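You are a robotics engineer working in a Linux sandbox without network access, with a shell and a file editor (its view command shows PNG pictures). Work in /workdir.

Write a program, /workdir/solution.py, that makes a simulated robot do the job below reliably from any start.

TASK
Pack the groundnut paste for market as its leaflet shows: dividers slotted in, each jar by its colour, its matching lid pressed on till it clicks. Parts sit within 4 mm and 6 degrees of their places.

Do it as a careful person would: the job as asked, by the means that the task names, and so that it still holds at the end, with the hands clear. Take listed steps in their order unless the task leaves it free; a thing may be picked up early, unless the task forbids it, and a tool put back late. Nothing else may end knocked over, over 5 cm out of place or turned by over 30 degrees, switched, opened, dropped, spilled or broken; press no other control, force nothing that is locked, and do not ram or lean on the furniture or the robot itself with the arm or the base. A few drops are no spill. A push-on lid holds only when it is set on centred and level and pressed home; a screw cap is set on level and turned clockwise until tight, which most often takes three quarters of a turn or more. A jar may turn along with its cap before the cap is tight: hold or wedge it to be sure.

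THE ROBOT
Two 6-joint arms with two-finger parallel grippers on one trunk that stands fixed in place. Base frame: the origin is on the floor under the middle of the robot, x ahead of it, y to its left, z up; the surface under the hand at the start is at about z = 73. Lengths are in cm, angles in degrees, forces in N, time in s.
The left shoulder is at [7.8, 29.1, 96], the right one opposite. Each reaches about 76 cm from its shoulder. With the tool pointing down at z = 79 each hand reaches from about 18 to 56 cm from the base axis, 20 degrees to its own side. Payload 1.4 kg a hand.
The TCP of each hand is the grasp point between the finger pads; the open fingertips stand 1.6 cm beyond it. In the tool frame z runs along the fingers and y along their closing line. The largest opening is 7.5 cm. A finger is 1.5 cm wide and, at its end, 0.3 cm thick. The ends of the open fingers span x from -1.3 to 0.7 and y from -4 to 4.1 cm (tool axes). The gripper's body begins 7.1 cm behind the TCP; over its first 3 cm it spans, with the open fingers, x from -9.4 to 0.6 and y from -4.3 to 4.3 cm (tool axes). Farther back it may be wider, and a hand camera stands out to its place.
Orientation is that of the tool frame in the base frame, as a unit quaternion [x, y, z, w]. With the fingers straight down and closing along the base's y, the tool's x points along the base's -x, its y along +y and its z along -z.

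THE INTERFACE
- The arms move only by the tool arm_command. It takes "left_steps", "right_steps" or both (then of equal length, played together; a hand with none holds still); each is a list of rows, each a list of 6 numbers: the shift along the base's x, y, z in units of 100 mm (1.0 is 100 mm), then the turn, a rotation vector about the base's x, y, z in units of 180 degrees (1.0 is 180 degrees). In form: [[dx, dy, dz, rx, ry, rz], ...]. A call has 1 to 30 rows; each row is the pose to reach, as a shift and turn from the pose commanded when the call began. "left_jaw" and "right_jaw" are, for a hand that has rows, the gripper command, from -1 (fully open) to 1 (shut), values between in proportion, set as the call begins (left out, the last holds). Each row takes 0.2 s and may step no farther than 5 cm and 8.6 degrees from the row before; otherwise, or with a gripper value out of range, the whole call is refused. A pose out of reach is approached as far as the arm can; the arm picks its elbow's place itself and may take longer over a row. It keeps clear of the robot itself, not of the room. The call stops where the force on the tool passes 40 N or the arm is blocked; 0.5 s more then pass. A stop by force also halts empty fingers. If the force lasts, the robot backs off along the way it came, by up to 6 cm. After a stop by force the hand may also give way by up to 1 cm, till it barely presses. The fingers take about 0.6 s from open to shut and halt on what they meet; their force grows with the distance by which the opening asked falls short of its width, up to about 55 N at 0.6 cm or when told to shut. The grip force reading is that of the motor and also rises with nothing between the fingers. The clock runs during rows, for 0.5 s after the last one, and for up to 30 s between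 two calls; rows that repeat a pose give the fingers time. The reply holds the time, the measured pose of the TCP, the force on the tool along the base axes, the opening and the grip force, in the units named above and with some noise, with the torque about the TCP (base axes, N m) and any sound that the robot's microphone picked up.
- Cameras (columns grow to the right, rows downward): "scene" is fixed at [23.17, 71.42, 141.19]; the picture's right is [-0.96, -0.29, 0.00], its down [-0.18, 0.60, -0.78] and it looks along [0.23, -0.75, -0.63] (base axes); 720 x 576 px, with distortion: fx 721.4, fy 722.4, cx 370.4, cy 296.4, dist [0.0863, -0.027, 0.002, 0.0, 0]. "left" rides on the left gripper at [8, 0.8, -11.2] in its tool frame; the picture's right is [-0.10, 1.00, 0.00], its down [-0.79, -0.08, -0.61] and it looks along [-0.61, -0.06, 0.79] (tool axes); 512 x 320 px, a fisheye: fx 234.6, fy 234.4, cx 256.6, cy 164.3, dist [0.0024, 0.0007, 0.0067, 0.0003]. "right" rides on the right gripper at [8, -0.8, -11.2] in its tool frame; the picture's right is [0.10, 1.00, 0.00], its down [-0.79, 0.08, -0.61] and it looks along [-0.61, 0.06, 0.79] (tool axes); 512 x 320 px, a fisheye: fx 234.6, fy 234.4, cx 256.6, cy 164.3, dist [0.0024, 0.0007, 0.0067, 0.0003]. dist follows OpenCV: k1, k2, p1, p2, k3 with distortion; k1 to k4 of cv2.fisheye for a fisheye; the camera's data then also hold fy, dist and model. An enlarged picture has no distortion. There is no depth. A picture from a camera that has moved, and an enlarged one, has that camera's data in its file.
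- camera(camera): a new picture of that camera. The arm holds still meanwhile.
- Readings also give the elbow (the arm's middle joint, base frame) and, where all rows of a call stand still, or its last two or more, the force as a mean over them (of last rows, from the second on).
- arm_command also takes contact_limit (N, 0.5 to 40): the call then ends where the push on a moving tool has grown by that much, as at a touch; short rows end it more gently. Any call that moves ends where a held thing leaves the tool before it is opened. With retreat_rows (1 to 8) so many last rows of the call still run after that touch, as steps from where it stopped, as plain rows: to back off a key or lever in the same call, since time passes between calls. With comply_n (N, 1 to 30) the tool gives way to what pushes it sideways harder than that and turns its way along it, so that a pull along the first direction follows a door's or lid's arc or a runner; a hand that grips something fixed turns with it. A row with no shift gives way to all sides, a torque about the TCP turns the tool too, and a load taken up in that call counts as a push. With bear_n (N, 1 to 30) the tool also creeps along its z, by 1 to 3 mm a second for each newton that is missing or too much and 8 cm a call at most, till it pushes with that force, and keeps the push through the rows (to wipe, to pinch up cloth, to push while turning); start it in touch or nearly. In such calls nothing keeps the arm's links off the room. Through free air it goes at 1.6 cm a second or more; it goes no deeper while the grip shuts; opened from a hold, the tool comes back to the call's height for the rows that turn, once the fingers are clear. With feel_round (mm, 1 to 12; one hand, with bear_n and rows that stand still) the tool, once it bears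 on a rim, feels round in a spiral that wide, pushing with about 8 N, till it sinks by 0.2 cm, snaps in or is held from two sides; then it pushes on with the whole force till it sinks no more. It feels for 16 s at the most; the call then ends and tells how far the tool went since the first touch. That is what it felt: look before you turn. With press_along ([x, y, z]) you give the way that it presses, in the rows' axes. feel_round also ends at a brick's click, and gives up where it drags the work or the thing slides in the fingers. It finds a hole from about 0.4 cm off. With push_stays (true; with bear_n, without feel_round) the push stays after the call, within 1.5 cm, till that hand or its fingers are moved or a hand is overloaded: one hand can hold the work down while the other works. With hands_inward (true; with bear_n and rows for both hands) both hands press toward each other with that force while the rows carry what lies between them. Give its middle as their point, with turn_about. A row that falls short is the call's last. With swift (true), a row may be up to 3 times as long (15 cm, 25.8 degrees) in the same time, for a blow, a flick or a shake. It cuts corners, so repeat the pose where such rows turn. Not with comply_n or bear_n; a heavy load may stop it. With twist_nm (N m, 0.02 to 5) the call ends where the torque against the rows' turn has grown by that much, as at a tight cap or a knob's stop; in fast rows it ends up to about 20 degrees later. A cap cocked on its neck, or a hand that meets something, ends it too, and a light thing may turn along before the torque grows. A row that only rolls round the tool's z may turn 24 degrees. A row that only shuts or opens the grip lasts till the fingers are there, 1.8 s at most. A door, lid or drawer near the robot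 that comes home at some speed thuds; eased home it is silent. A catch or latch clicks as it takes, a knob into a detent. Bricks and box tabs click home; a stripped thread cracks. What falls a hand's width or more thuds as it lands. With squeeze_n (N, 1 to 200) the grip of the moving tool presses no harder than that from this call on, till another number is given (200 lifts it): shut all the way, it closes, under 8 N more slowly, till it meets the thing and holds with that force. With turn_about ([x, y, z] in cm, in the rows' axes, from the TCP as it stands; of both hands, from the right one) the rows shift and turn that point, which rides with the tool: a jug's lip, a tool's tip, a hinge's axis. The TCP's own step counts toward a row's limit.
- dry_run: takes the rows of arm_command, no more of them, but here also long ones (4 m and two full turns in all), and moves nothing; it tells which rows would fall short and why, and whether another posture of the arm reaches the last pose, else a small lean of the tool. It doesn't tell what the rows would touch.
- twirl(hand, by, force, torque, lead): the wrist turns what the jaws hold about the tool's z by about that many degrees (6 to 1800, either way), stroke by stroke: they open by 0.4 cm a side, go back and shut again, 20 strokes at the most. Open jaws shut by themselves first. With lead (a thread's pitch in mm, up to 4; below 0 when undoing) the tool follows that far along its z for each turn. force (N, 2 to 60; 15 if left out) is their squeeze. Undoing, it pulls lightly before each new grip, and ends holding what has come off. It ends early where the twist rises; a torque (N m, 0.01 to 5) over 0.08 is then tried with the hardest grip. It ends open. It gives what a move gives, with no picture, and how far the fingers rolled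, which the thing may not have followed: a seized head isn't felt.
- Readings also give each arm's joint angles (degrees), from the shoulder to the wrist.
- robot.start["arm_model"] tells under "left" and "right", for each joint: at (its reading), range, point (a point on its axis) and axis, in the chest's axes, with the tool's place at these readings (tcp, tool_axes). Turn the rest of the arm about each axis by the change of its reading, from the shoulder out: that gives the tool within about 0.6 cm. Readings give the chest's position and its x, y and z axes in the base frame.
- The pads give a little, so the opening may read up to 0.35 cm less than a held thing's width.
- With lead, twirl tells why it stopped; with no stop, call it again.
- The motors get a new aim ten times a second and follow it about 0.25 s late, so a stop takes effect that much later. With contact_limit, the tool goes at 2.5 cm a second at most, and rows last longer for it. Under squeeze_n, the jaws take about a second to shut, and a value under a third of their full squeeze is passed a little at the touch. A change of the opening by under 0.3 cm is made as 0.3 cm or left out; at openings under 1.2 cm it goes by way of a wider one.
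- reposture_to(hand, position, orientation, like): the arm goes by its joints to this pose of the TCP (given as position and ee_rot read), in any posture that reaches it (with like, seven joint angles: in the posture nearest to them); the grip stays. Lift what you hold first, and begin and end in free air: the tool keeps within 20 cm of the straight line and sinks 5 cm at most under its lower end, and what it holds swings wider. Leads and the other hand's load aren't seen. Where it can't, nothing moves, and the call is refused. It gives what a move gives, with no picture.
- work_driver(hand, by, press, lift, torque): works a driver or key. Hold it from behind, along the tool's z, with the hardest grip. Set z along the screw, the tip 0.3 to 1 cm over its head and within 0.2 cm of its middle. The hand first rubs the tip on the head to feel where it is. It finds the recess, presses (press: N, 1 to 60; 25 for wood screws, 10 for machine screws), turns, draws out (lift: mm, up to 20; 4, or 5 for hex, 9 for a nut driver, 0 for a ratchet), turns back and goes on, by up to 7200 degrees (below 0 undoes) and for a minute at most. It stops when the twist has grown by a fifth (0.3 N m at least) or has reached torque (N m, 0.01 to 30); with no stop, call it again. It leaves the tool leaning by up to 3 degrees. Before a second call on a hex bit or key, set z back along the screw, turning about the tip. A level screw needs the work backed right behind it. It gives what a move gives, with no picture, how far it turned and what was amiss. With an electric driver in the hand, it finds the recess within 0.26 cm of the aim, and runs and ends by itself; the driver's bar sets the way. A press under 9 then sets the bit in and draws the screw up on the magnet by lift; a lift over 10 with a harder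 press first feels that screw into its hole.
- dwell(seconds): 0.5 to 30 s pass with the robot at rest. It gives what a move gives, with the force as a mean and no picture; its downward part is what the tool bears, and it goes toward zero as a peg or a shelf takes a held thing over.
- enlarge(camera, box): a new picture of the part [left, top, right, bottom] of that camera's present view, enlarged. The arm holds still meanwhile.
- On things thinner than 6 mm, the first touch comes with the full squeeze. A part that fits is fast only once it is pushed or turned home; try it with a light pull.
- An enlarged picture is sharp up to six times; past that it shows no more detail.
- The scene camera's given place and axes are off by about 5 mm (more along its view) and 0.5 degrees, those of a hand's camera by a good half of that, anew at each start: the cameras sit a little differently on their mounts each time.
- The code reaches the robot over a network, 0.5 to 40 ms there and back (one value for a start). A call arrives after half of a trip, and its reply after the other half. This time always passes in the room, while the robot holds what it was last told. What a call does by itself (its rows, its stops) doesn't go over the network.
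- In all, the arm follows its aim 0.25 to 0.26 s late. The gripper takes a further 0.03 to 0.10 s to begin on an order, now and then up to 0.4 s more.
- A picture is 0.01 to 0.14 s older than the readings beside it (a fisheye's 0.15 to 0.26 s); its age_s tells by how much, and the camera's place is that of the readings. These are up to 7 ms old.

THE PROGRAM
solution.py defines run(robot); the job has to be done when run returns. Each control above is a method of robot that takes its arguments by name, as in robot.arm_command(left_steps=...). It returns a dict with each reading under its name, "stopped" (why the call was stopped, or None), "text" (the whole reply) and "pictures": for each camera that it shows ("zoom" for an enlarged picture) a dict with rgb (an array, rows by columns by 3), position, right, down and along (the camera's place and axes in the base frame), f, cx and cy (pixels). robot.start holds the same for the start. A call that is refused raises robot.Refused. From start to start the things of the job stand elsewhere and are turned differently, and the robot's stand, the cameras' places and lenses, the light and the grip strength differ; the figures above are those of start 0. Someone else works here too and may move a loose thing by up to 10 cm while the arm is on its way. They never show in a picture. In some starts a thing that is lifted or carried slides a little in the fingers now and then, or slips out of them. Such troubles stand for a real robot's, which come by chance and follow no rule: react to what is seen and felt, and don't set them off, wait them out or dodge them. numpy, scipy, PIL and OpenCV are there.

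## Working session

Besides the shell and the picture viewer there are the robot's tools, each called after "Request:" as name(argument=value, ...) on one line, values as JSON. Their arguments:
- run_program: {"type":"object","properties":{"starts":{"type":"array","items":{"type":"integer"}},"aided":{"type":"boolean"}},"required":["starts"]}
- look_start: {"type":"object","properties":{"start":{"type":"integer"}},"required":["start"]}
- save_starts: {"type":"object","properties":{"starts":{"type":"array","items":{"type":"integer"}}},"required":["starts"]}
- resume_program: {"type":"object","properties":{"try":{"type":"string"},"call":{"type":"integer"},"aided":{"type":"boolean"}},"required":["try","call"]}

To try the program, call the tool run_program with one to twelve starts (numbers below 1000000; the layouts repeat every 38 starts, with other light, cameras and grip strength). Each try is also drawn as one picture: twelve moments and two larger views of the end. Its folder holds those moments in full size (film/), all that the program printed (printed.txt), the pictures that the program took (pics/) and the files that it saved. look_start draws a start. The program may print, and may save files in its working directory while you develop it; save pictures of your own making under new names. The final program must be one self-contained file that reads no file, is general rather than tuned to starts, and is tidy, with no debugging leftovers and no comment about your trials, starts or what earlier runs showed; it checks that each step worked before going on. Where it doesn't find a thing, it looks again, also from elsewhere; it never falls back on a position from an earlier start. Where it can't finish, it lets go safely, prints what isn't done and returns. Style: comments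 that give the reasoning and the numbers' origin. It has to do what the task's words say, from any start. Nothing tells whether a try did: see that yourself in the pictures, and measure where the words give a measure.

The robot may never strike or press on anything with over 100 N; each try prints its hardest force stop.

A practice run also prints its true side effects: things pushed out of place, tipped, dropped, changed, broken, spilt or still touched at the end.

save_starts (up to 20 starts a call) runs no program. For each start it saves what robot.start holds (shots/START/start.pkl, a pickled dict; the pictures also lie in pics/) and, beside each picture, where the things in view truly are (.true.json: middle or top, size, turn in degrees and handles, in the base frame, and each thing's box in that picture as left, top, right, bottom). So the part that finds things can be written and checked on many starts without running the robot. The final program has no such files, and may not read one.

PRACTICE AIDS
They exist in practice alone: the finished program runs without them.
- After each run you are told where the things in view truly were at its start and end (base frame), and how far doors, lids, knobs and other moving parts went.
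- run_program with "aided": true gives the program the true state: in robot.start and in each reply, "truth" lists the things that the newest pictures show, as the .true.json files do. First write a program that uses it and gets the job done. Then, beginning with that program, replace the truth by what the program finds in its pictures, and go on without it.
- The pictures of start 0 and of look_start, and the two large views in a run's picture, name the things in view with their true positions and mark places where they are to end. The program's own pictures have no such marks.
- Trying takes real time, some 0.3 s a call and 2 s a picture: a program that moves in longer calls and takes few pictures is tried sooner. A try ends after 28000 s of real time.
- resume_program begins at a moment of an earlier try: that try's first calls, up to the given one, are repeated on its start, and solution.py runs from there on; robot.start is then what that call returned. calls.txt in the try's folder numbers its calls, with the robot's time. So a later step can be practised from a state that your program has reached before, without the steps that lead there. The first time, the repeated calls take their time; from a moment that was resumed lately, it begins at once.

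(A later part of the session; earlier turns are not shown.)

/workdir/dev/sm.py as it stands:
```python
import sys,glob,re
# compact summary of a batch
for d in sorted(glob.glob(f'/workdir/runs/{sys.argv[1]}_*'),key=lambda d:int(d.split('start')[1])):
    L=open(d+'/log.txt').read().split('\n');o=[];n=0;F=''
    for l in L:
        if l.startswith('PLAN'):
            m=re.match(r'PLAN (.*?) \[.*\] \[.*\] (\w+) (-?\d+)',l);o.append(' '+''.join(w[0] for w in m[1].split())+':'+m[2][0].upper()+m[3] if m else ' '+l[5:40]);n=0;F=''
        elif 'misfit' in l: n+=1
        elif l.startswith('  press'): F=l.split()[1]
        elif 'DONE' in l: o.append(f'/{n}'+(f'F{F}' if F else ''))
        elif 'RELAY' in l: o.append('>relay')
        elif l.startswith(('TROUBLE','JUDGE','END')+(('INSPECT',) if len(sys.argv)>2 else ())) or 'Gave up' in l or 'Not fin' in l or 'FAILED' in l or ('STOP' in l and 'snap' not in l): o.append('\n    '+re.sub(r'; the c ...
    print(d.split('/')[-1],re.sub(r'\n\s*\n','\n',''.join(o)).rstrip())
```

Request:
run_program(starts=[34,35,36,37,18,20,26], aided=true)

```text
start 34: the program ran to its end; ended at 1535 s after 789 calls; force stops 0; side effects: none; picture: runs/047_start34/film.png
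truly, at the start (base frame, cm): market crate middle [44.6, 1.6, 75.3], turned -89.0 degrees; long divider middle [33.7, 0.3, 75.6], turned -89.0 degrees; short divider middle [25.3, 0.1, 75.6], turned -89.0 degrees; short divider middle [29.5, 0.2, 75.6], turned -89.0 degrees; smooth paste jar middle [59.1, 15.2, 76.1], turned 41.0 degrees; smooth paste jar middle [42.9, 26.7, 76.1], turned -86.0 degrees; smooth paste jar middle [30.1, 16.0, 76.1], turned -39.0 degrees; crunchy paste jar middle [56.1, 24.5, 76.1], turned -112.0 degrees; crunchy paste jar middle [43.2, 17.8, 76.1], turned -98.0 degrees; crunchy paste jar middle [34.7, 25.1, 76.1], turned -160.0 degrees; jar lid middle [56.3, -26.5, 73.8], turned 11.0 degrees; jar lid middle [54.0, -15.4, 73.8], turned -14.0 degrees; jar lid middle [35.1, -25.5, 73.8], turned 174.0 degrees; jar lid middle [58.3, 0.0, 73.8], turned 31.0 degrees; jar lid middle [44.9, -20.9, 73.8], turned -26.0 degrees; jar lid middle [31.9, -17.3, 73.8], turned -69.0 degrees
truly, at the end (base frame, cm): market crate middle [43.8, 2.2, 75.3], turned -89.0 degrees; long divider middle [43.8, 2.2, 75.6], turned -89.0 degrees; short divider middle [43.6, 5.6, 75.6], turned 1.0 degrees; short divider middle [43.8, -1.2, 75.6], turned -179.0 degrees; smooth paste jar middle [40.4, -4.5, 76.9], turned 10.0 degrees; smooth paste jar middle [40.6, 2.0, 76.9], turned -118.0 degrees; smooth paste jar middle [40.1, 8.7, 76.9], turned -58.0 degrees; crunchy paste jar middle [47.1, 2.2, 76.9], turned -145.0 degrees; crunchy paste jar middle [47.4, -4.2, 76.9], turned -121.0 degrees; crunchy paste jar middle [46.9, 9.0, 76.9], turned 169.0 degrees; jar lid middle [40.6, 2.0, 79.6], turned 50.0 degrees; jar lid middle [40.1, 8.7, 79.6], turned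 18.0 degrees; jar lid middle [40.4, -4.5, 79.6], turned -157.0 degrees; jar lid middle [46.9, 9.0, 79.6], turned 23.0 degrees; jar lid middle [47.4, -4.2, 79.6], turned 24.0 degrees; jar lid middle [47.1, 2.2, 79.6], turned -42.0 degrees
The crate is packed.

start 35: the program ran to its end; ended at 1825 s after 946 calls; force stops 0; side effects: none; picture: runs/047_start35/film.png
truly, at the start (base frame, cm): market crate middle [51.5, 6.5, 75.3], turned -90.0 degrees; long divider middle [35.6, 0.1, 75.6], turned -88.0 degrees; short divider middle [27.2, -0.2, 75.6], turned -88.0 degrees; short divider middle [31.4, -0.1, 75.6], turned -88.0 degrees; smooth paste jar middle [62.7, 23.2, 76.1], turned -132.0 degrees; smooth paste jar middle [50.9, 31.7, 76.1], turned -85.0 degrees; smooth paste jar middle [38.2, 18.1, 76.1], turned 156.0 degrees; crunchy paste jar middle [65.0, 32.3, 76.1], turned 33.0 degrees; crunchy paste jar middle [47.5, 23.2, 76.1], turned -9.0 degrees; crunchy paste jar middle [36.6, 30.2, 76.1], turned 107.0 degrees; jar lid middle [57.3, -20.7, 73.8], turned -13.0 degrees; jar lid middle [53.2, -11.5, 73.8], turned -6.0 degrees; jar lid middle [34.4, -20.3, 73.8], turned 148.0 degrees; jar lid middle [63.9, -5.4, 73.8], turned -94.0 degrees; jar lid middle [49.1, -20.4, 73.8], turned 8.0 degrees; jar lid middle [43.2, -11.9, 73.8], turned 14.0 degrees
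truly, at the end (base frame, cm): market crate middle [48.4, 8.0, 75.3], turned -91.0 degrees; long divider middle [48.4, 8.0, 75.6], turned -91.0 degrees; short divider middle [48.3, 4.7, 75.6], turned -1.0 degrees; short divider middle [48.4, 11.4, 75.6], turned -1.0 degrees; smooth paste jar middle [45.1, 14.8, 76.9], turned -167.0 degrees; smooth paste jar middle [45.0, 1.4, 76.9], turned -126.0 degrees; smooth paste jar middle [45.1, 8.2, 76.9], turned 133.0 degrees; crunchy paste jar middle [51.4, 1.5, 76.9], turned -7.0 degrees; crunchy paste jar middle [51.8, 14.6, 76.9], turned -41.0 degrees; crunchy paste jar middle [51.8, 7.9, 76.9], turned 54.0 degrees; jar lid middle [45.0, 1.4, 79.6], turned 38.0 degrees; jar lid middle [45.1, 8.2, 79.6], turned 16.0 degrees; jar lid middle [45.1, 14.8, 79.6], turned -151.0 degrees; jar lid middle [51.8, 7.9, 79.6], turned -85.0 degrees; jar lid middle [51.4, 1.5, 79.6], turned 49.0 degrees; jar lid middle [51.8, 14.6, 79.6], turned 44.0 degrees
The crate is packed.

start 36: the program ran to its end; ended at 1835 s after 942 calls; force stops 0; side effects: none; picture: runs/047_start36/film.png
truly, at the start (base frame, cm): market crate middle [56.0, -5.0, 75.3], turned -89.0 degrees; long divider middle [40.7, 4.0, 75.6], turned -105.0 degrees; short divider middle [32.6, 6.2, 75.6], turned -105.0 degrees; short divider middle [36.6, 5.1, 75.6], turned -105.0 degrees; smooth paste jar middle [69.1, 8.8, 76.1], turned 19.0 degrees; smooth paste jar middle [56.8, 22.8, 76.1], turned -5.0 degrees; smooth paste jar middle [49.8, 12.4, 76.1], turned -126.0 degrees; crunchy paste jar middle [69.5, 17.6, 76.1], turned 68.0 degrees; crunchy paste jar middle [59.0, 11.3, 76.1], turned 1.0 degrees; crunchy paste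 jar middle [45.7, 23.0, 76.1], turned -59.0 degrees; jar lid middle [72.5, -33.5, 73.8], turned -118.0 degrees; jar lid middle [53.4, -20.7, 73.8], turned -5.0 degrees; jar lid middle [44.8, -32.9, 73.8], turned 45.0 degrees; jar lid middle [68.4, -24.0, 73.8], turned 160.0 degrees; jar lid middle [55.4, -32.4, 73.8], turned 17.0 degrees; jar lid middle [38.5, -14.1, 73.8], turned -8.0 degrees
truly, at the end (base frame, cm): market crate middle [48.9, -6.9, 75.3], turned -93.0 degrees; long divider middle [48.8, -6.9, 75.6], turned -93.0 degrees; short divider middle [49.0, -3.7, 75.6], turned 177.0 degrees; short divider middle [48.7, -10.2, 75.6], turned 177.0 degrees; smooth paste jar middle [45.1, -13.4, 76.9], turned -10.0 degrees; smooth paste jar middle [45.4, -6.8, 76.9], turned -44.0 degrees; smooth paste jar middle [45.9, -0.2, 76.9], turned -150.0 degrees; crunchy paste jar middle [52.1, -7.0, 76.9], turned 25.0 degrees; crunchy paste jar middle [52.6, -0.4, 76.9], turned -22.0 degrees; crunchy paste jar middle [51.9, -13.6, 76.9], turned -104.0 degrees; jar lid middle [45.9, -0.2, 79.6], turned -129.0 degrees; jar lid middle [45.1, -13.4, 79.6], turned -60.0 degrees; jar lid middle [45.4, -6.8, 79.6], turned 70.0 degrees; jar lid middle [52.1, -7.0, 79.6], turned -179.0 degrees; jar lid middle [51.9, -13.6, 79.6], turned 48.0 degrees; jar lid middle [52.6, -0.4, 79.6], turned -46.0 degrees
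The crate is packed.

start 37: the program ran to its end; ended at 1421 s after 738 calls; force stops 0; side effects: none; picture: runs/047_start37/film.png
truly, at the start (base frame, cm): market crate middle [48.1, 5.8, 75.3], turned -86.0 degrees; long divider middle [34.8, 4.4, 75.6], turned -104.0 degrees; short divider middle [26.7, 6.4, 75.6], turned -104.0 degrees; short divider middle [30.7, 5.4, 75.6], turned -104.0 degrees; smooth paste jar middle [55.4, 24.6, 76.1], turned -101.0 degrees; smooth paste jar middle [47.1, 31.2, 76.1], turned 174.0 degrees; smooth paste jar middle [33.3, 22.7, 76.1], turned 70.0 degrees; crunchy paste jar middle [68.0, 36.2, 76.1], turned -71.0 degrees; crunchy paste jar middle [47.2, 22.2, 76.1], turned -96.0 degrees; crunchy paste jar middle [37.5, 31.6, 76.1], turned -60.0 degrees; jar lid middle [57.8, -23.7, 73.8], turned -148.0 degrees; jar lid middle [43.8, -12.8, 73.8], turned 34.0 degrees; jar lid middle [24.1, -8.2, 73.8], turned -8.0 degrees; jar lid middle [53.0, -13.4, 73.8], turned -79.0 degrees; jar lid middle [34.0, -22.2, 73.8], turned -48.0 degrees; jar lid middle [32.8, -12.0, 73.8], turned 0.0 degrees
truly, at the end (base frame, cm): market crate middle [44.6, 7.3, 75.3], turned -84.0 degrees; long divider middle [44.6, 7.3, 75.6], turned -84.0 degrees; short divider middle [44.9, 4.1, 75.6], turned -174.0 degrees; short divider middle [44.3, 10.6, 75.6], turned 6.0 degrees; smooth paste jar middle [40.4, 13.8, 76.9], turned -131.0 degrees; smooth paste jar middle [41.1, 7.0, 76.9], turned 139.0 degrees; smooth paste jar middle [41.8, 0.5, 76.9], turned 44.0 degrees; crunchy paste jar middle [48.5, 1.1, 76.9], turned -119.0 degrees; crunchy paste jar middle [46.8, 14.5, 76.9], turned -116.0 degrees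; crunchy paste jar middle [47.6, 7.3, 76.9], turned -94.0 degrees; jar lid middle [41.1, 7.0, 79.6], turned -108.0 degrees; jar lid middle [41.9, 0.5, 79.7], turned 49.0 degrees; jar lid middle [24.1, -8.2, 73.8], turned -8.0 degrees; jar lid middle [47.6, 7.3, 79.7], turned -57.0 degrees; jar lid middle [48.5, 1.1, 79.6], turned -18.0 degrees; jar lid middle [46.8, 14.5, 79.6], turned 37.0 degrees
Trouble: the left arm was stopped: out of reach.
Trouble: the left arm was stopped: out of reach.
Trouble: the left arm was stopped: out of reach.
Trouble: the left arm was stopped: out of reach.
Trouble: the left arm was stopped: out of reach.
Trouble: the left arm was stopped: out of reach.
Trouble: the left arm was stopped: out of reach.
Trouble: the left arm was stopped: out of reach.
Gave up on the step of the yellow lids. Not done: yellow lids

start 18: the program ran to its end; ended at 2268 s after 1104 calls; force stops 0; side effects: wf sediment tipped; wf carbon tipped; wf sediment was pushed out of place; wf carbon was pushed out of place; picture: runs/047_start18/film.png
truly, at the start (base frame, cm): market crate middle [54.6, 6.5, 75.3], turned -90.0 degrees; long divider middle [42.0, 1.2, 75.6], turned -71.0 degrees; short divider middle [34.1, -1.5, 75.6], turned -71.0 degrees; short divider middle [38.0, -0.2, 75.6], turned -71.0 degrees; smooth paste jar middle [68.3, 9.6, 76.1], turned 159.0 degrees; smooth paste jar middle [54.5, 31.9, 76.1], turned -85.0 degrees; smooth paste jar middle [38.3, 20.9, 76.1], turned -137.0 degrees; crunchy paste jar middle [63.5, 25.6, 76.1], turned -39.0 degrees; crunchy paste jar middle [50.9, 23.3, 76.1], turned -96.0 degrees; crunchy paste jar middle [39.4, 31.2, 76.1], turned 168.0 degrees; jar lid middle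 [74.8, -23.7, 73.8], turned 113.0 degrees; jar lid middle [68.5, -2.3, 73.8], turned -179.0 degrees; jar lid middle [38.1, -24.4, 73.8], turned -109.0 degrees; jar lid middle [61.7, -12.2, 73.8], turned -149.0 degrees; jar lid middle [58.9, -21.0, 73.8], turned -161.0 degrees; jar lid middle [40.6, -15.7, 73.8], turned 75.0 degrees
truly, at the end (base frame, cm): market crate middle [53.1, 6.9, 75.3], turned -91.0 degrees; long divider middle [53.1, 6.9, 75.6], turned -91.0 degrees; short divider middle [53.1, 3.5, 75.6], turned -1.0 degrees; short divider middle [53.2, 10.3, 75.6], turned -1.0 degrees; smooth paste jar middle [49.9, 13.8, 76.9], turned 154.0 degrees; smooth paste jar middle [49.9, 6.8, 76.9], turned -101.0 degrees; smooth paste jar middle [49.8, 0.1, 76.9], turned -170.0 degrees; crunchy paste jar middle [56.3, 13.4, 76.9], turned -83.0 degrees; crunchy paste jar middle [56.6, 6.9, 76.9], turned -131.0 degrees; crunchy paste jar middle [56.4, 0.2, 76.9], turned 43.0 degrees; jar lid middle [49.9, 6.8, 79.6], turned 165.0 degrees; jar lid middle [49.9, 13.8, 79.6], turned 166.0 degrees; jar lid middle [49.8, 0.1, 79.6], turned -112.0 degrees; jar lid middle [56.4, 0.2, 79.6], turned -136.0 degrees; jar lid middle [56.3, 13.4, 79.6], turned -122.0 degrees; jar lid middle [56.6, 6.9, 79.6], turned 104.0 degrees
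Trouble: the yellow lid needs another hold.
Trouble: the yellow jar needs another hold.
Trouble: the fingers closed to 4.58 cm on the yellow jar.
Trouble: the yellow lid needs another hold.
Trouble: the yellow lid is not where it was.
Trouble: the yellow lid needs another hold.
The crate is packed.

start 20: the program ran to its end; ended at 1588 s after 829 calls; force stops 0; side effects: none; picture: runs/047_start20/film.png
truly, at the start (base frame, cm): market crate middle [46.5, 6.5, 75.3], turned -90.0 degrees; long divider middle [31.4, 6.9, 75.6], turned -113.0 degrees; short divider middle [23.7, 10.2, 75.6], turned -113.0 degrees; short divider middle [27.5, 8.6, 75.6], turned -113.0 degrees; smooth paste jar middle [59.0, 22.9, 76.1], turned -33.0 degrees; smooth paste jar middle [44.1, 32.3, 76.1], turned -161.0 degrees; smooth paste jar middle [32.1, 26.5, 76.1], turned -31.0 degrees; crunchy paste jar middle [55.5, 31.5, 76.1], turned 107.0 degrees; crunchy paste jar middle [42.0, 24.1, 76.1], turned -94.0 degrees; crunchy paste jar middle [32.1, 35.9, 76.1], turned -50.0 degrees; jar lid middle [60.5, -19.4, 73.8], turned -82.0 degrees; jar lid middle [47.1, -9.6, 73.8], turned -35.0 degrees; jar lid middle [26.3, -11.9, 73.8], turned 150.0 degrees; jar lid middle [60.0, 4.8, 73.8], turned -158.0 degrees; jar lid middle [40.3, -21.0, 73.8], turned -33.0 degrees; jar lid middle [35.7, -11.4, 73.8], turned -77.0 degrees
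truly, at the end (base frame, cm): market crate middle [45.8, 7.1, 75.3], turned -89.0 degrees; long divider middle [45.8, 7.1, 75.6], turned -89.0 degrees; short divider middle [45.7, 10.3, 75.6], turned 0.0 degrees; short divider middle [45.8, 3.7, 75.6], turned -179.0 degrees; smooth paste jar middle [42.4, 7.0, 76.9], turned -61.0 degrees; smooth paste jar middle [42.4, 13.6, 76.9], turned 150.0 degrees; smooth paste jar middle [42.7, 0.5, 76.9], turned -64.0 degrees; crunchy paste jar middle [49.0, 7.1, 76.9], turned 54.0 degrees; crunchy paste jar middle [48.8, 13.6, 76.9], turned -128.0 degrees; crunchy paste jar middle [49.4, 0.5, 76.9], turned -97.0 degrees; jar lid middle [42.4, 7.0, 79.6], turned -37.0 degrees; jar lid middle [42.7, 0.5, 79.6], turned -23.0 degrees; jar lid middle [42.4, 13.6, 79.7], turned 168.0 degrees; jar lid middle [48.8, 13.6, 79.6], turned -174.0 degrees; jar lid middle [49.4, 0.5, 79.6], turned 7.0 degrees; jar lid middle [49.0, 7.1, 79.6], turned -62.0 degrees
Trouble: the left arm was stopped: stopped in row 7 (left hand): the held thing left the tool; the commanded pose is now the measured one.
The crate is packed.

start 26: the program ran to its end; ended at 482 s after 207 calls; force stops 0; side effects: none; picture: runs/047_start26/film.png
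truly, at the start (base frame, cm): market crate middle [61.5, 6.5, 75.3], turned -90.0 degrees; long divider middle [48.4, 5.7, 75.6], turned -97.0 degrees; short divider middle [40.1, 6.7, 75.6], turned -97.0 degrees; short divider middle [44.3, 6.2, 75.6], turned -97.0 degrees; smooth paste jar middle [75.5, 12.2, 76.1], turned -71.0 degrees; smooth paste jar middle [56.9, 29.6, 76.1], turned -80.0 degrees; smooth paste jar middle [41.1, 23.3, 76.1], turned 37.0 degrees; crunchy paste jar middle [70.9, 28.3, 76.1], turned 150.0 degrees; crunchy paste jar middle [60.4, 22.0, 76.1], turned 92.0 degrees; crunchy paste jar middle [40.4, 33.3, 76.1], turned 86.0 degrees; jar lid middle [70.6, -20.4, 73.8], turned -146.0 degrees; jar lid middle [63.0, -11.6, 73.8], turned -10.0 degrees; jar lid middle [45.0, -24.3, 73.8], turned 77.0 degrees; jar lid middle [75.0, -2.7, 73.8], turned 90.0 degrees; jar lid middle [56.7, -24.2, 73.8], turned 68.0 degrees; jar lid middle [50.5, -10.0, 73.8], turned -50.0 degrees
truly, at the end (base frame, cm): market crate middle [57.6, 7.3, 75.3], turned -98.0 degrees; long divider middle [48.4, 5.7, 75.6], turned -96.0 degrees; short divider middle [40.1, 6.7, 75.6], turned -97.0 degrees; short divider middle [44.3, 6.2, 75.6], turned -97.0 degrees; smooth paste jar middle [75.5, 12.2, 76.1], turned -71.0 degrees; smooth paste jar middle [56.9, 29.6, 76.1], turned -80.0 degrees; smooth paste jar middle [41.1, 23.3, 76.1], turned 37.0 degrees; crunchy paste jar middle [70.9, 28.3, 76.1], turned 150.0 degrees; crunchy paste jar middle [60.2, 22.4, 76.1], turned 91.0 degrees; crunchy paste jar middle [40.4, 33.3, 76.1], turned 86.0 degrees; jar lid middle [70.6, -20.4, 73.8], turned -146.0 degrees; jar lid middle [63.0, -11.6, 73.8], turned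 -10.0 degrees; jar lid middle [45.0, -24.3, 73.8], turned 77.0 degrees; jar lid middle [75.0, -2.7, 73.8], turned 90.0 degrees; jar lid middle [56.7, -24.2, 73.8], turned 68.0 degrees; jar lid middle [50.5, -10.0, 73.8], turned -50.0 degrees
Trouble: the long divider needs another hold.
Trouble: a long divider is out of reach.
Trouble: a long divider is out of reach.
Trouble: a long divider is out of reach.
Trouble: a long divider is out of reach.
Trouble: a long divider is out of reach.
Trouble: a long divider is out of reach.
Trouble: a long divider is out of reach.
Gave up on the step of the long dividers. Not done: long dividers, short dividers, red jars, yellow jars, red lids, yellow lids
```

```bash
cd /workdir/dev; python3 sm.py 047 | cut -c1-260 | head -90
```

```text
047_start18  ld:L19/6 sd:L19/8 sd:L12/6 f:R49
    TROUBLE the yellow lid needs another hold fetch_far_thing 2351 carry_aside 2317 take 1714 grip 1678 call 197
    d:R51/0 rj:L32/5 rj:L26/5 rj:L26/6 yj:L45
    TROUBLE the yellow jar needs another hold <genexpr> 2492 advance 2457 take 1714 grip 1678 call 345
    yj:L49
    TROUBLE the fingers closed to 4.58 cm on the yellow jar <genexpr> 2492 advance 2457 take 1714 grip 1702 call 363
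    yj:L45>relay yj:L19/5 yj:L19/5 yj:L19/5 rl:R32/4F20 rl:L26/9F27 rl:R19>relay rl:L19/4F20 yl:R49
    TROUBLE the yellow lid needs another hold <genexpr> 2492 advance 2457 take 1714 grip 1678 call 732
    d:R56/0 yl:R41>relay yl:L19/4F20 yl:R26/4F20 yl:R41
    TROUBLE the yellow lid is not where it was take 1714 grip 1670 look 1661 sight 1119 call 862
    yl:R49
    TROUBLE the yellow lid needs another hold <genexpr> 2492 advance 2457 take 1714 grip 1678 call 879
    d:R56/0 yl:R26>relay yl:L19/5F27 f:L32/3 f:L19/2 f:L12/2 f:L26/3
    JUDGE 15  l0/-0 s1/-0 s1/-0 j2/0 j2/0 j3/0 j2/0 j2/0 j1/0 l2/-0 l2/-0 l3/-0 l1/-0 l2/-0 l2/-0
    END calls 1104 clock 2267.9 real 1793 cpu 223
047_start20  ld:L12/5 sd:R19/5 sd:L12/6 f:L32 rj:L12/5 rj:L26/5 rj:L12/5 yj:L12
    SOUND/STOP  stopped in row 7 left hand: the held thing left the tool 627.1 call 325
    TROUBLE the left arm was stopped: stopped in row 7 left hand: the held thing left the tool take 1718 ease 948 _p 2578 play 904 call 325
    yj:L12/5 yj:L19/5 yj:L19/5 rl:R26/4F20 rl:L19/4F20 rl:L12/4F20 yl:R12/4F20 yl:R26/4F20 yl:L12/4F27 f:L12/2 f:L12/2 f:L12/2 f:R19/2 f:L12/2
    JUDGE 15  l0/-0 s1/-0 s1/-0 j1/0 j0/0 j1/0 j1/0 j2/0 j2/0 l1/-0 l1/-0 l0/1 l2/-0 l2/-0 l1/-0
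    END calls 829 clock 1588.5 real 1359 cpu 173
047_start26  sc:L26/0 ld:L32
    TROUBLE the long divider needs another hold <genexpr> 2492 advance 2457 take 1714 grip 1678 call 78
    sc:L26/0 sc:L26/0 sc:L19/0 sc:L19/0 sc:L19/0 sc:L19/0
    TROUBLE a long divider is out of reach pack 2492 <genexpr> 2492 advance 2456 choose 2375 call 190
    TROUBLE a long divider is out of reach pack 2492 <genexpr> 2492 advance 2456 choose 2375 call 192
    TROUBLE a long divider is out of reach pack 2492 <genexpr> 2492 advance 2456 choose 2375 call 194
    TROUBLE a long divider is out of reach pack 2492 <genexpr> 2492 advance 2456 choose 2375 call 196
    TROUBLE a long divider is out of reach pack 2492 <genexpr> 2492 advance 2456 choose 2375 call 198
    TROUBLE a long divider is out of reach pack 2492 <genexpr> 2492 advance 2456 choose 2375 call 200
    TROUBLE a long divider is out of reach pack 2492 <genexpr> 2492 advance 2456 choose 2375 call 202
    PRINT Gave up on the step of the long dividers. Not done: long dividers short dividers red jars yellow jars red lids yellow lids
    JUDGE 0
    END calls 207 clock 481.8 real 517 cpu 146
047_start34  ld:L12/6 sd:R12/6 sd:L12/6 rj:L26/5 rj:L12/5 rj:L19/5 yj:L26/5 yj:L19/5 yj:R19/5 rl:R12/4F27 rl:R32/4F20 rl:L19/4F20 yl:R12/4F20 yl:R12/4F20 yl:R19/5F20 f:R12/5 f:L12/2 f:L12/2
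    JUDGE 15  l0/-0 s2/-0 s1/-0 j2/0 j2/0 j3/0 j1/0 j2/0 j2/0 l2/-0 l3/-0 l2/-0 l2/-0 l2/-0 l1/-0
    END calls 789 clock 1535.3 real 1338 cpu 159
047_start35  ld:L12/13 sd:L12/8 sd:L12/6 rj:L26/5 rj:L12/5 rj:L19/5 yj:L12/5 yj:L26/5 yj:L19/5 rl:R26/4F20 rl:R37>relay rl:L12/4F20 rl:L26/4F20 yl:R12/9F20 yl:L26/4F20 yl:R26/5F27 f:L19/4 f:L12/2 f:L12/3 f:L12/4 f:L12/4
    JUDGE 15  l0/-0 s0/-0 s1/-0 j2/0 j1/0 j1/0 j2/0 j1/0 j1/0 l1/-0 l1/-0 l2/-0 l1/-0 l2/-0 l1/-0
    END calls 946 clock 1825.4 real 1619 cpu 177
047_start36  sc:R12/0 ld:R19/16 sd:R12/5 sd:R12/6 rj:L12>relay rj:R12/5 rj:L26/6 rj:L41>relay rj:R19/5 yj:L19/5 yj:L19/5 yj:L45>relay yj:R19/5 rl:L26/4F20 rl:R37/4F20 rl:R12/4F20 yl:R12/4F20 yl:R45>relay yl:L12/4F20 yl:R19/4F20 f:L12/3 f:L26/2
    JUDGE 15  l1/-0 s1/-0 s0/-0 j2/0 j2/0 j1/0 j1/0 j1/0 j1/0 l1/-0 l2/-0 l2/-0 l1/-0 l1/-0 l1/-0
    END calls 942 clock 1835.3 real 1530 cpu 206
047_start37  ld:L12/5 sd:R19/5 sd:L12/5 rj:L37/5 rj:L19/5 rj:L19/5 yj:L19/5 yj:L19/5 yj:L19/5 rl:R19/4F20 rl:R26/15F27 rl:L12/4F20 yl:R12/4F27 yl:R19/4F20 yl:L12
    TROUBLE the left arm was stopped: out of reach grip 1683 ease 948 _p 2578 play 904 call 681
    yl:L12
    TROUBLE the left arm was stopped: out of reach grip 1683 ease 948 _p 2578 play 904 call 690
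    yl:L12
    TROUBLE the left arm was stopped: out of reach grip 1686 ease 948 _p 2578 play 904 call 702
    TROUBLE the left arm was stopped: out of reach recover 2475 ease 948 _p 2578 play 904 call 704
    TROUBLE the left arm was stopped: out of reach recover 2475 ease 948 _p 2578 play 904 call 706
    yl:L12
    TROUBLE the left arm was stopped: out of reach grip 1683 ease 948 _p 2578 play 904 call 715
    yl:L12
    TROUBLE the left arm was stopped: out of reach grip 1683 ease 948 _p 2578 play 904 call 724
    yl:L12
    TROUBLE the left arm was stopped: out of reach grip 1683 ease 948 _p 2578 play 904 call 733
    PRINT Gave up on the step of the yellow lids. Not done: yellow lids
    JUDGE 14  l0/-0 s1/-0 s0/-0 j4/0 j2/0 j2/0 j1/0 j5/0! j4/0! l2/-0 l2/1 l4/1! l1/-0 l5/-0!
    END calls 738 clock 1421.3 real 1231 cpu 153
```

```bash
cd /workdir/dev; cat src/00_head.py src/60_plan.py src/90_job.py
```

```text
"""Pack a market crate of groundnut paste as its leaflet shows.

The order is the leaflet's: the long divider, the two short ones, the red jars
along the red wall, the yellow jars along the yellow wall, the red lids, the
yellow lids.

The slots leave 1 mm of play, while the hands truly lie up to 1 cm and 6 degrees
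from their readings. So the scene camera only gives a rough map, and every grasp
and every setting down is steered by the hand's own camera, which sees the held
part and its place in one picture. Lengths are in cm and angles in degrees.
"""
import contextlib
import copy
import itertools

import cv2
import numpy as np
from scipy.optimize import linear_sum_assignment
from scipy.spatial import ConvexHull
from scipy.spatial.transform import Rotation



# ---------------------------------------------------------------------------
# Choosing grasps
# ---------------------------------------------------------------------------

# Per kind: the height of the fingertips over its foot, its width there, and the
# openings to take it and to let it go in the crate.
TIP, WIDTH, TAKE, LEAVE = ({kind: numbers[i] for kind, numbers in {
    "long": (1.6, BOARD, 3.6, 1.8),
    "short": (1.6, BOARD, 3.6, 1.8),
    "jar": (3.9, 2 * JAR_R, FULL_OPENING, 6.1),
    "fallen": (1.4, 2 * JAR_R, FULL_OPENING, FULL_OPENING),
    "lid": (0.45, 2 * LID_R, FULL_OPENING, 6.2),
    "capped": (LID_SEAT + 0.45, 2 * LID_R, 6.6, 6.2),
    "wall": (2.4, WALL + LINER, 3.0, 2.2),
}.items()} for i in range(4))
# Where along a divider it may be taken; a short one has the long one under its middle.
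ALONG = {"long": (0.0, -5.0, -7.0), "short": (-2.6,)}
# A lean adds reach, but lowers the camera behind the fingers toward the table.
TILTS = (-3, 5, 12, 19, 26, 32, 37, 41, 45, 49, 53, 57, 61, 65)
RELAY_COST = 1.4


def hand_points(opening):
    """Balls that cover a hand, in tool axes: centres and radii. The first 72 are the fingers."""
    levels = np.array([(1.55, -0.4, 0.25), (0.6, -1.3, 0.45), (-0.35, -2.2, 0.6), (-1.3, -3.1, 0.8),
                       (-3.3, -5.6, 1.6), (-5.3, -8.0, 2.4)])
    balls = [(x, s * (opening / 2 + y), z, 0.1 if z > -2 else 0.4) for s in (-1, 1) for z, back, thick in levels
             for x in (0.65, (0.65 + back) / 2, back) for y in (0, thick)]
    half = max(3.7, opening / 2 + 2.0)
    balls += [(x, y, z, 0.6) for x in (0.9, -4.2, -9.4) for y in np.linspace(-half, half, 5) for z in (-6.4, -10)]
    balls += [(4, 0, -11.5, 1.2), (8.2, -0.8, -11.5, 2.0), (8.2, 0.8, -11.5, 2.0), (-4.4, 0, -15, 4.0)]
    return np.array(balls)[:, :3], np.array(balls)[:, 3]


def fingertip(R):
    """The lowest point of shut fingers whose axes are R, in those axes."""
    points = hand_points(0)[0][:72]
    heights = points @ R[2]
    return points[heights < heights.min() + 0.01].mean(0)


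def distance(points, things):
    """How far each point lies from the nearest of the things."""
    gaps = np.full(len(points), np.inf)
    for thing in things:
        local = apply(inv(thing.T), points)
        for solid in thing.hull:
            gaps = np.minimum(gaps, solid.distance(local))
    return gaps


def room(points, radii, things):
    """The least gap between these balls and the things, the table, the robot's slab or its shoulders."""
    slab = (points[:, ::2] - (SLAB_X, SLAB_Z)).max(1)
    shoulders = norm(abs(points[:, :2]) - shoulder(1)[:2], axis=1) - SHOULDER_R
    return (np.minimum.reduce([distance(points, things), points[:, 2] - TABLE, slab, shoulders]) - radii).min()


def trespass(bench, points, radii, y):
    """How far these balls stand out sideways beyond where the job's things are, and a thing at y.

    The neighbours' things, which the map lacks, stand as little as 4.5 cm beyond the outermost.
    """
    sides = np.r_[bench.zone[:, 1], y]
    return max(0, (points[:, 1] + radii).max() - sides.max() - 4, sides.min() - 4 - (points[:, 1] - radii).min())


def blind(arm, tool, T):
    """Whether the slab hides a thing at T from the camera of a hand at this pose."""
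    eye = (tool @ arm.mount)[:3, 3]
    return SLAB_MASK.hit(eye, unit(T[None, :3, 3] + UP - eye))[0][0] < np.inf


class Hold:
    """How a hand has a thing at one place. A carry keeps the arm, the lean and the place along a divider."""

    def __init__(self, kind, key, heading):
        self.kind, self.key, self.heading, self.cost = kind, key, heading, np.inf
        self.arm, self.tilt, self.along = key

    def tool(self, T):
        """The tool's pose for the thing standing at T."""
        heading = self.heading
        if self.kind not in ROUND:
            heading += (yaw_of(T) - heading + 90) % 180 - 90
        # A lying jar is pinched under its shoulder, and `along` shifts the fingers across it.
        if self.kind == "fallen":
            R = attitude(heading, self.tilt)
            return pose(apply(T, (1.1, self.along, JAR_R - 0.3)) - R @ PINCH, R)
        # The pinch lies 0.8 cm beyond the TCP, and the fingertips' corner is their lowest point.
        spot = apply(T, UP * TIP[self.kind]) + UP * (1.55 * cos(self.tilt) + 0.65 * sin(abs(self.tilt)))
        return pose(spot + toward(heading) * (self.along - 0.8 * sin(self.tilt)), attitude(heading, self.tilt))


def best_holds(bench, thing, T, opening, keys=None):
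    """For each arm, lean and place along the thing, the cheapest hold of it at T."""
    points, radii = hand_points(opening)
    # A thing may have been seen a few millimetres too low.
    T = raised(T, max(0, TABLE - T[2, 3]))
    others = [other for other in bench.things if other is not thing and norm(other.T[:2, 3] - T[:2, 3]) < 45]
    itself, best = Thing(thing.kind, T, thing.colour), {}
    for key in itertools.product(bench.arms, TILTS, ALONG.get(thing.kind, (0.0,))) if keys is None else keys:
        arm, tilt, along = key
        outward = bearing(T[:3, 3] - shoulder(arm.side))
        headings = outward + np.arange(-90, 91, 10) if thing.kind in ROUND else yaw_of(T) + np.array([0, 180])
        if thing.kind == "fallen":
            # The fingers have to lean toward its bottom.
            headings = [headings[int(tilt > 0)]]
        ranked = []
        for heading in headings:
            hold = Hold(thing.kind, key, heading)
            tool = hold.tool(T)
            slack = min(arm.slack(tool), arm.slack(raised(tool, 7)))
            if slack > 0:
                # From a lean of 28 degrees on, the camera looks too flat to judge distance well.
                strain = (abs(tilt - 15) / 25 + max(0, tilt - 28) / 10 + abs(wrap(heading - outward)) / 120
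                          + max(0, 15 - slack) / 6)
                if thing.kind == "fallen":
                    # The more the hand leans, the less the jar does when it is let go.
                    strain = abs(abs(tilt) - 40) / 20 + abs(along) + max(0, 15 - slack) / 6
                ranked.append((strain + abs(along) / 15, hold, tool))
        for strain, hold, tool in sorted(ranked, key=lambda entry: entry[0]):
            if key in best and strain >= best[key].cost:
                break
            placed = apply(tool, points)
            free = min(room(placed[:72], radii[:72], others) + 0.3, room(placed[72:], radii[72:], others + [itself]))
            failed = sum(norm(apply(other, points) - placed, axis=1).max() < 5 for other in bench.failures)
            hold.cost = (strain + 3 * max(0, 0.6 - free) + 0.6 * trespass(bench, placed, radii, T[1, 3])
                         + 1.5 * (blind(arm, tool, T) + failed))
            if free > 0.1 and (key not in best or hold.cost < best[key].cost):
                best[key] = hold
    return best


def easiest(holds):
    return min(holds.values(), key=lambda hold: hold.cost)


def cheapest(takes, leaves):
    """The best carry between two places, as (cost, hold to take, hold to leave)."""
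    pairs = [(takes[key].cost + leaves[key].cost, takes[key], leaves[key]) for key in takes if key in leaves]
    return min(pairs, key=lambda pair: pair[0], default=(np.inf, None, None))


def free_spots(bench, thing):
    """Places among the job's things with room to set a jar or lid down, the handiest for both arms first."""
    points, fence = GROUND[::4, ::4].reshape(-1, 3), ConvexHull(bench.zone).equations
    points = points[((points[:, :2] @ fence[:, :2].T + fence[:, 2]).max(1) < 0)
                    & (distance(points + UP, [other for other in bench.things if other is not thing]) > JAR_R + 2.2)]
    while len(points):
        spot = points[norm(points[:, :2] - (42, 0), axis=1).argmin()]
        points = points[norm(points - spot, axis=1) > 5]
        yield flat(*spot)


def relay(bench, thing, takes, leaves=None):
    """The best spot on the table at which to change the hold: (cost, hold to take, hold to leave, spot).

    With no seat to go on to, the spot has to suit a time when the crate is full.
    """
    ways = [(np.inf, None, None, None)]
    with bench.only(bench.things + ([] if leaves else [Thing("load", bench.crate.T)])):
        for spot in itertools.islice(free_spots(bench, thing), 14):
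            halfway = best_holds(bench, thing, spot, FULL_OPENING)
            cost, first, second = cheapest(takes, halfway)
            if first:
                # Setting down on the bare table needs little care.
                cost -= 0.7 * second.cost
                ways.append((cost + (cheapest(halfway, leaves)[0] if leaves else easiest(halfway).cost), first, second, spot))
            if sum(way[0] < np.inf for way in ways) == 4:
                break
    return min(ways, key=lambda way: way[0])


def route(bench, thing, takes, leaves):
    """The best next carry toward a seat: (hold to take, hold to leave, spot on the table or None for the seat)."""
    cost, first, second = cheapest(takes, leaves)
    if thing.kind in ROUND and leaves and cost > easiest(takes).cost + easiest(leaves).cost + RELAY_COST + 0.5:
        detour, *way = relay(bench, thing, takes, leaves)
        if detour + RELAY_COST < cost:
            return way
    if not first:
        raise Trouble(f"no hold of the {thing} reaches its place")
    return first, second, None


# ---------------------------------------------------------------------------
# The job
# ---------------------------------------------------------------------------

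# The task allows 4 mm, and the views from above are good to 1 mm, at worst to 2 mm.
# A jar that keeps coming to rest off its middle is allowed a little more each time.
WELL_CENTRED, PER_FIX = 0.25, 0.02


def choose(bench, things, seats):
    """Pairs things with seats so that all carries are easy, and gives the one to begin with: (thing, hold, seat)."""
    kind = things[0].kind
    leaves = [best_holds(bench, things[0], bench.crate.T @ seat, LEAVE[kind]) for seat in seats]
    takes = {thing: best_holds(bench, thing, thing.T, TAKE[kind]) for thing in things}
    # The near ones may be what is in the way of the far ones.
    things = [thing for thing in things if takes[thing]]
    if not things:
        raise Trouble(f"a {next(iter(takes))} is out of reach")
    if not all(leaves):
        raise Trouble(f"the place of a {things[0]} is out of reach")
    costs = np.array([[cheapest(takes[thing], holds)[0] for holds in leaves] for thing in things])
    detours = np.add.outer([easiest(takes[thing]).cost for thing in things], [easiest(holds).cost for holds in leaves])
    detours += RELAY_COST + 0.8 if kind in ROUND else 100
    pairs = zip(*linear_sum_assignment(np.minimum(costs, detours)))
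    # The far seats come first, as the hand would otherwise have to reach over full ones.
    i, j = max(pairs, key=lambda pair: (bench.crate.T @ seats[pair[1]])[0, 3] + easiest(leaves[pair[1]]).cost)
    thing = things[i]
    hold = route(bench, thing, takes[thing], leaves[j])[0]
    note("PLAN", thing, thing.T[:2, 3], seats[j][:2, 3], hold.arm.name, hold.tilt, hold.along, round(hold.heading), costs[i, j].round(1))
    return thing, hold, seats[j]


def deliver(bench, arm, seats):
    """Brings the held thing to one of these seats, or to the table if another hold would do much better."""
    thing, key = arm.held, arm.hold.key
    leaves = [best_holds(bench, thing, bench.crate.T @ seat, LEAVE[thing.kind]) for seat in seats]
    seat, holds = min(zip(seats, leaves), key=lambda pair: pair[1][key].cost if key in pair[1] else np.inf)
    _, hold, spot = route(bench, thing, {key: arm.hold}, holds)
    if spot is not None:
        note("RELAY", spot[:2, 3])
        return set_down(bench, hold, spot)
    if thing.kind == "lid":
        return cap(Setting(bench, hold, seat, min(bench.all("jar"), key=lambda jar: gap(jar.seat, seat)[0])))
    return (stand_in if thing.kind in ROUND else slot_in)(Setting(bench, hold, seat))


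def check_dividers(bench, kind):
    """Checks from above that the dividers of this kind are down at both ends."""
    inspect(bench, bench.all(kind))
    for thing in bench.all(kind):
        high = misfit(thing, bench.crate.T @ thing.seat)[:, 2].max()
        note("CHECK", thing, misfit(thing, bench.crate.T @ thing.seat).ravel())
        if high > 0.45:
            thing.seat = None
            raise Trouble(f"the {thing} stands {high:.1f} cm too high")
        thing.T = bench.crate.T @ thing.seat
    return True


def straighten(bench):
    """Checks the jars from above, and sets right those that are amiss. Tells whether all were right."""
    jars, amiss = [thing for thing in bench.packed() if thing.kind in ROUND], []
    inspect(bench, jars)
    for thing in jars:
        off = misfit(thing, bench.crate.T @ thing.seat)[0]
        if thing.kind == "jar" and (off[2] > 0.5 or norm(off[:2]) > 0.9):
            thing.seat = None
            raise Trouble(f"a {thing} is not down in its cell")
        # Pressing a lid on shakes the other jars about, so they are centred once all have theirs.
        if thing.kind == "capped" and not bench.all("lid") and norm(off[:2]) > WELL_CENTRED + PER_FIX * thing.fixes:
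            amiss.append(thing)
    for thing in amiss:
        thing.fixes += 1
        holds = best_holds(bench, thing, thing.T, TAKE[thing.kind])
        if not holds:
            raise Trouble(f"the {thing} is out of reach")
        hold = easiest(holds)
        note("PLAN", "fix", thing.T[:2, 3], thing.seat[:2, 3], hold.arm.name, hold.tilt, hold.along, round(hold.heading), hold.cost)
        grip(bench, thing, hold)
        centre(Setting(bench, hold.arm.hold, thing.seat))
    return not amiss


def advance(bench, kind, colour, seats):
    """Does the next thing that a step needs. Tells whether the step is done and checked."""
    arm, seats = next((arm for arm in bench.arms if arm.held), None), bench.open_seats(kind, seats)
    if arm and arm.held.kind == "capped":
        stand_in(Setting(bench, arm.hold, arm.held.seat))
    elif arm and (arm.held.kind, arm.held.colour) == (kind, colour):
        if kind in ROUND or not fetch_far_crate(bench):
            deliver(bench, arm, seats)
    elif arm:
        put_aside(bench, arm)
    elif bench.all("fallen"):
        stand_up(bench, bench.all("fallen")[0])
    elif not seats:
        return straighten(bench) if kind in ROUND else check_dividers(bench, kind)
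    elif not (fetch_far_thing(bench) if kind in ROUND else push_near_rack(bench) or fetch_far_crate(bench)):
        thing, hold, seat = choose(bench, bench.loose(kind, colour), seats)
        take(bench, thing, hold)
        deliver(bench, hold.arm, [seat])
    return False


def recover(bench, trouble):
    """Gets the hands clear again, and brings the map up to date."""
    if isinstance(trouble, Lost):
        trouble.thing.missing = True
    for arm in bench.arms:
        if arm.held and not holds(arm, arm.held.kind):
            arm.held.missing, arm.held = True, None
        if arm.held and isinstance(trouble, Jammed):
            arm.held.carrier = bench.crate
            let_go(arm, LEAVE[arm.held.kind])
        if lowest(arm, arm.tool) < CRUISE:
            if not arm.held:
                arm.jaws(min(FULL_OPENING, arm.opening + 1.2))
            arm.ease(raised(arm.tool, CRUISE - lowest(arm, arm.tool)), pace=0.6, fade=4, free=False)
        if not arm.held:
            arm.jaws(FULL_OPENING)
    bench.loosen_crate(0.5, 2.0)
    for thing in bench.things:
        if thing.missing:
            find_again(bench, thing)
            thing.missing = False


def pack(bench, kind, colour, seats):
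    """One step of the leaflet. Each trouble is reported, and the step goes on from what is then seen."""
    trouble = None
    for _ in range(8):
        try:
            if trouble:
                recover(bench, trouble)
            if any(advance(bench, kind, colour, seats) for _ in range(16)):
                return
            break
        except Trouble as new:
            print(f"Trouble: {new}.")
            note("trouble", new)
            trouble = new
    raise Trouble(f"the step of the {Thing(kind, None, colour)}s")


def free_hand(bench, arm):
    """What a hand still holds is stood on a free spot, or else on what lies right under it."""
    with contextlib.suppress(Trouble):
        if arm.held.kind in ("jar", "lid"):
            put_aside(bench, arm)
        else:
            arm.glide([raised(arm.tool, TABLE - lowest(arm, arm.tool))], pace=0.4, contact_limit=8)
    if arm.held:
        let_go(arm, LEAVE[arm.held.kind])


def run(robot):
    bench, left = Bench(robot), list(STEPS)
    try:
        survey(bench)
        while left:
            pack(bench, *left[0])
            del left[0]
        print("The crate is packed.")
    except Trouble as trouble:
        print(f"Gave up on {trouble}. Not done:", ", ".join(f"{Thing(kind, None, colour)}s" for kind, colour, _ in left))
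    for arm in sorted(bench.arms, key=lambda arm: not arm.held):
        with contextlib.suppress(Trouble):
            if arm.held:
                free_hand(bench, arm)
            park(arm)
```

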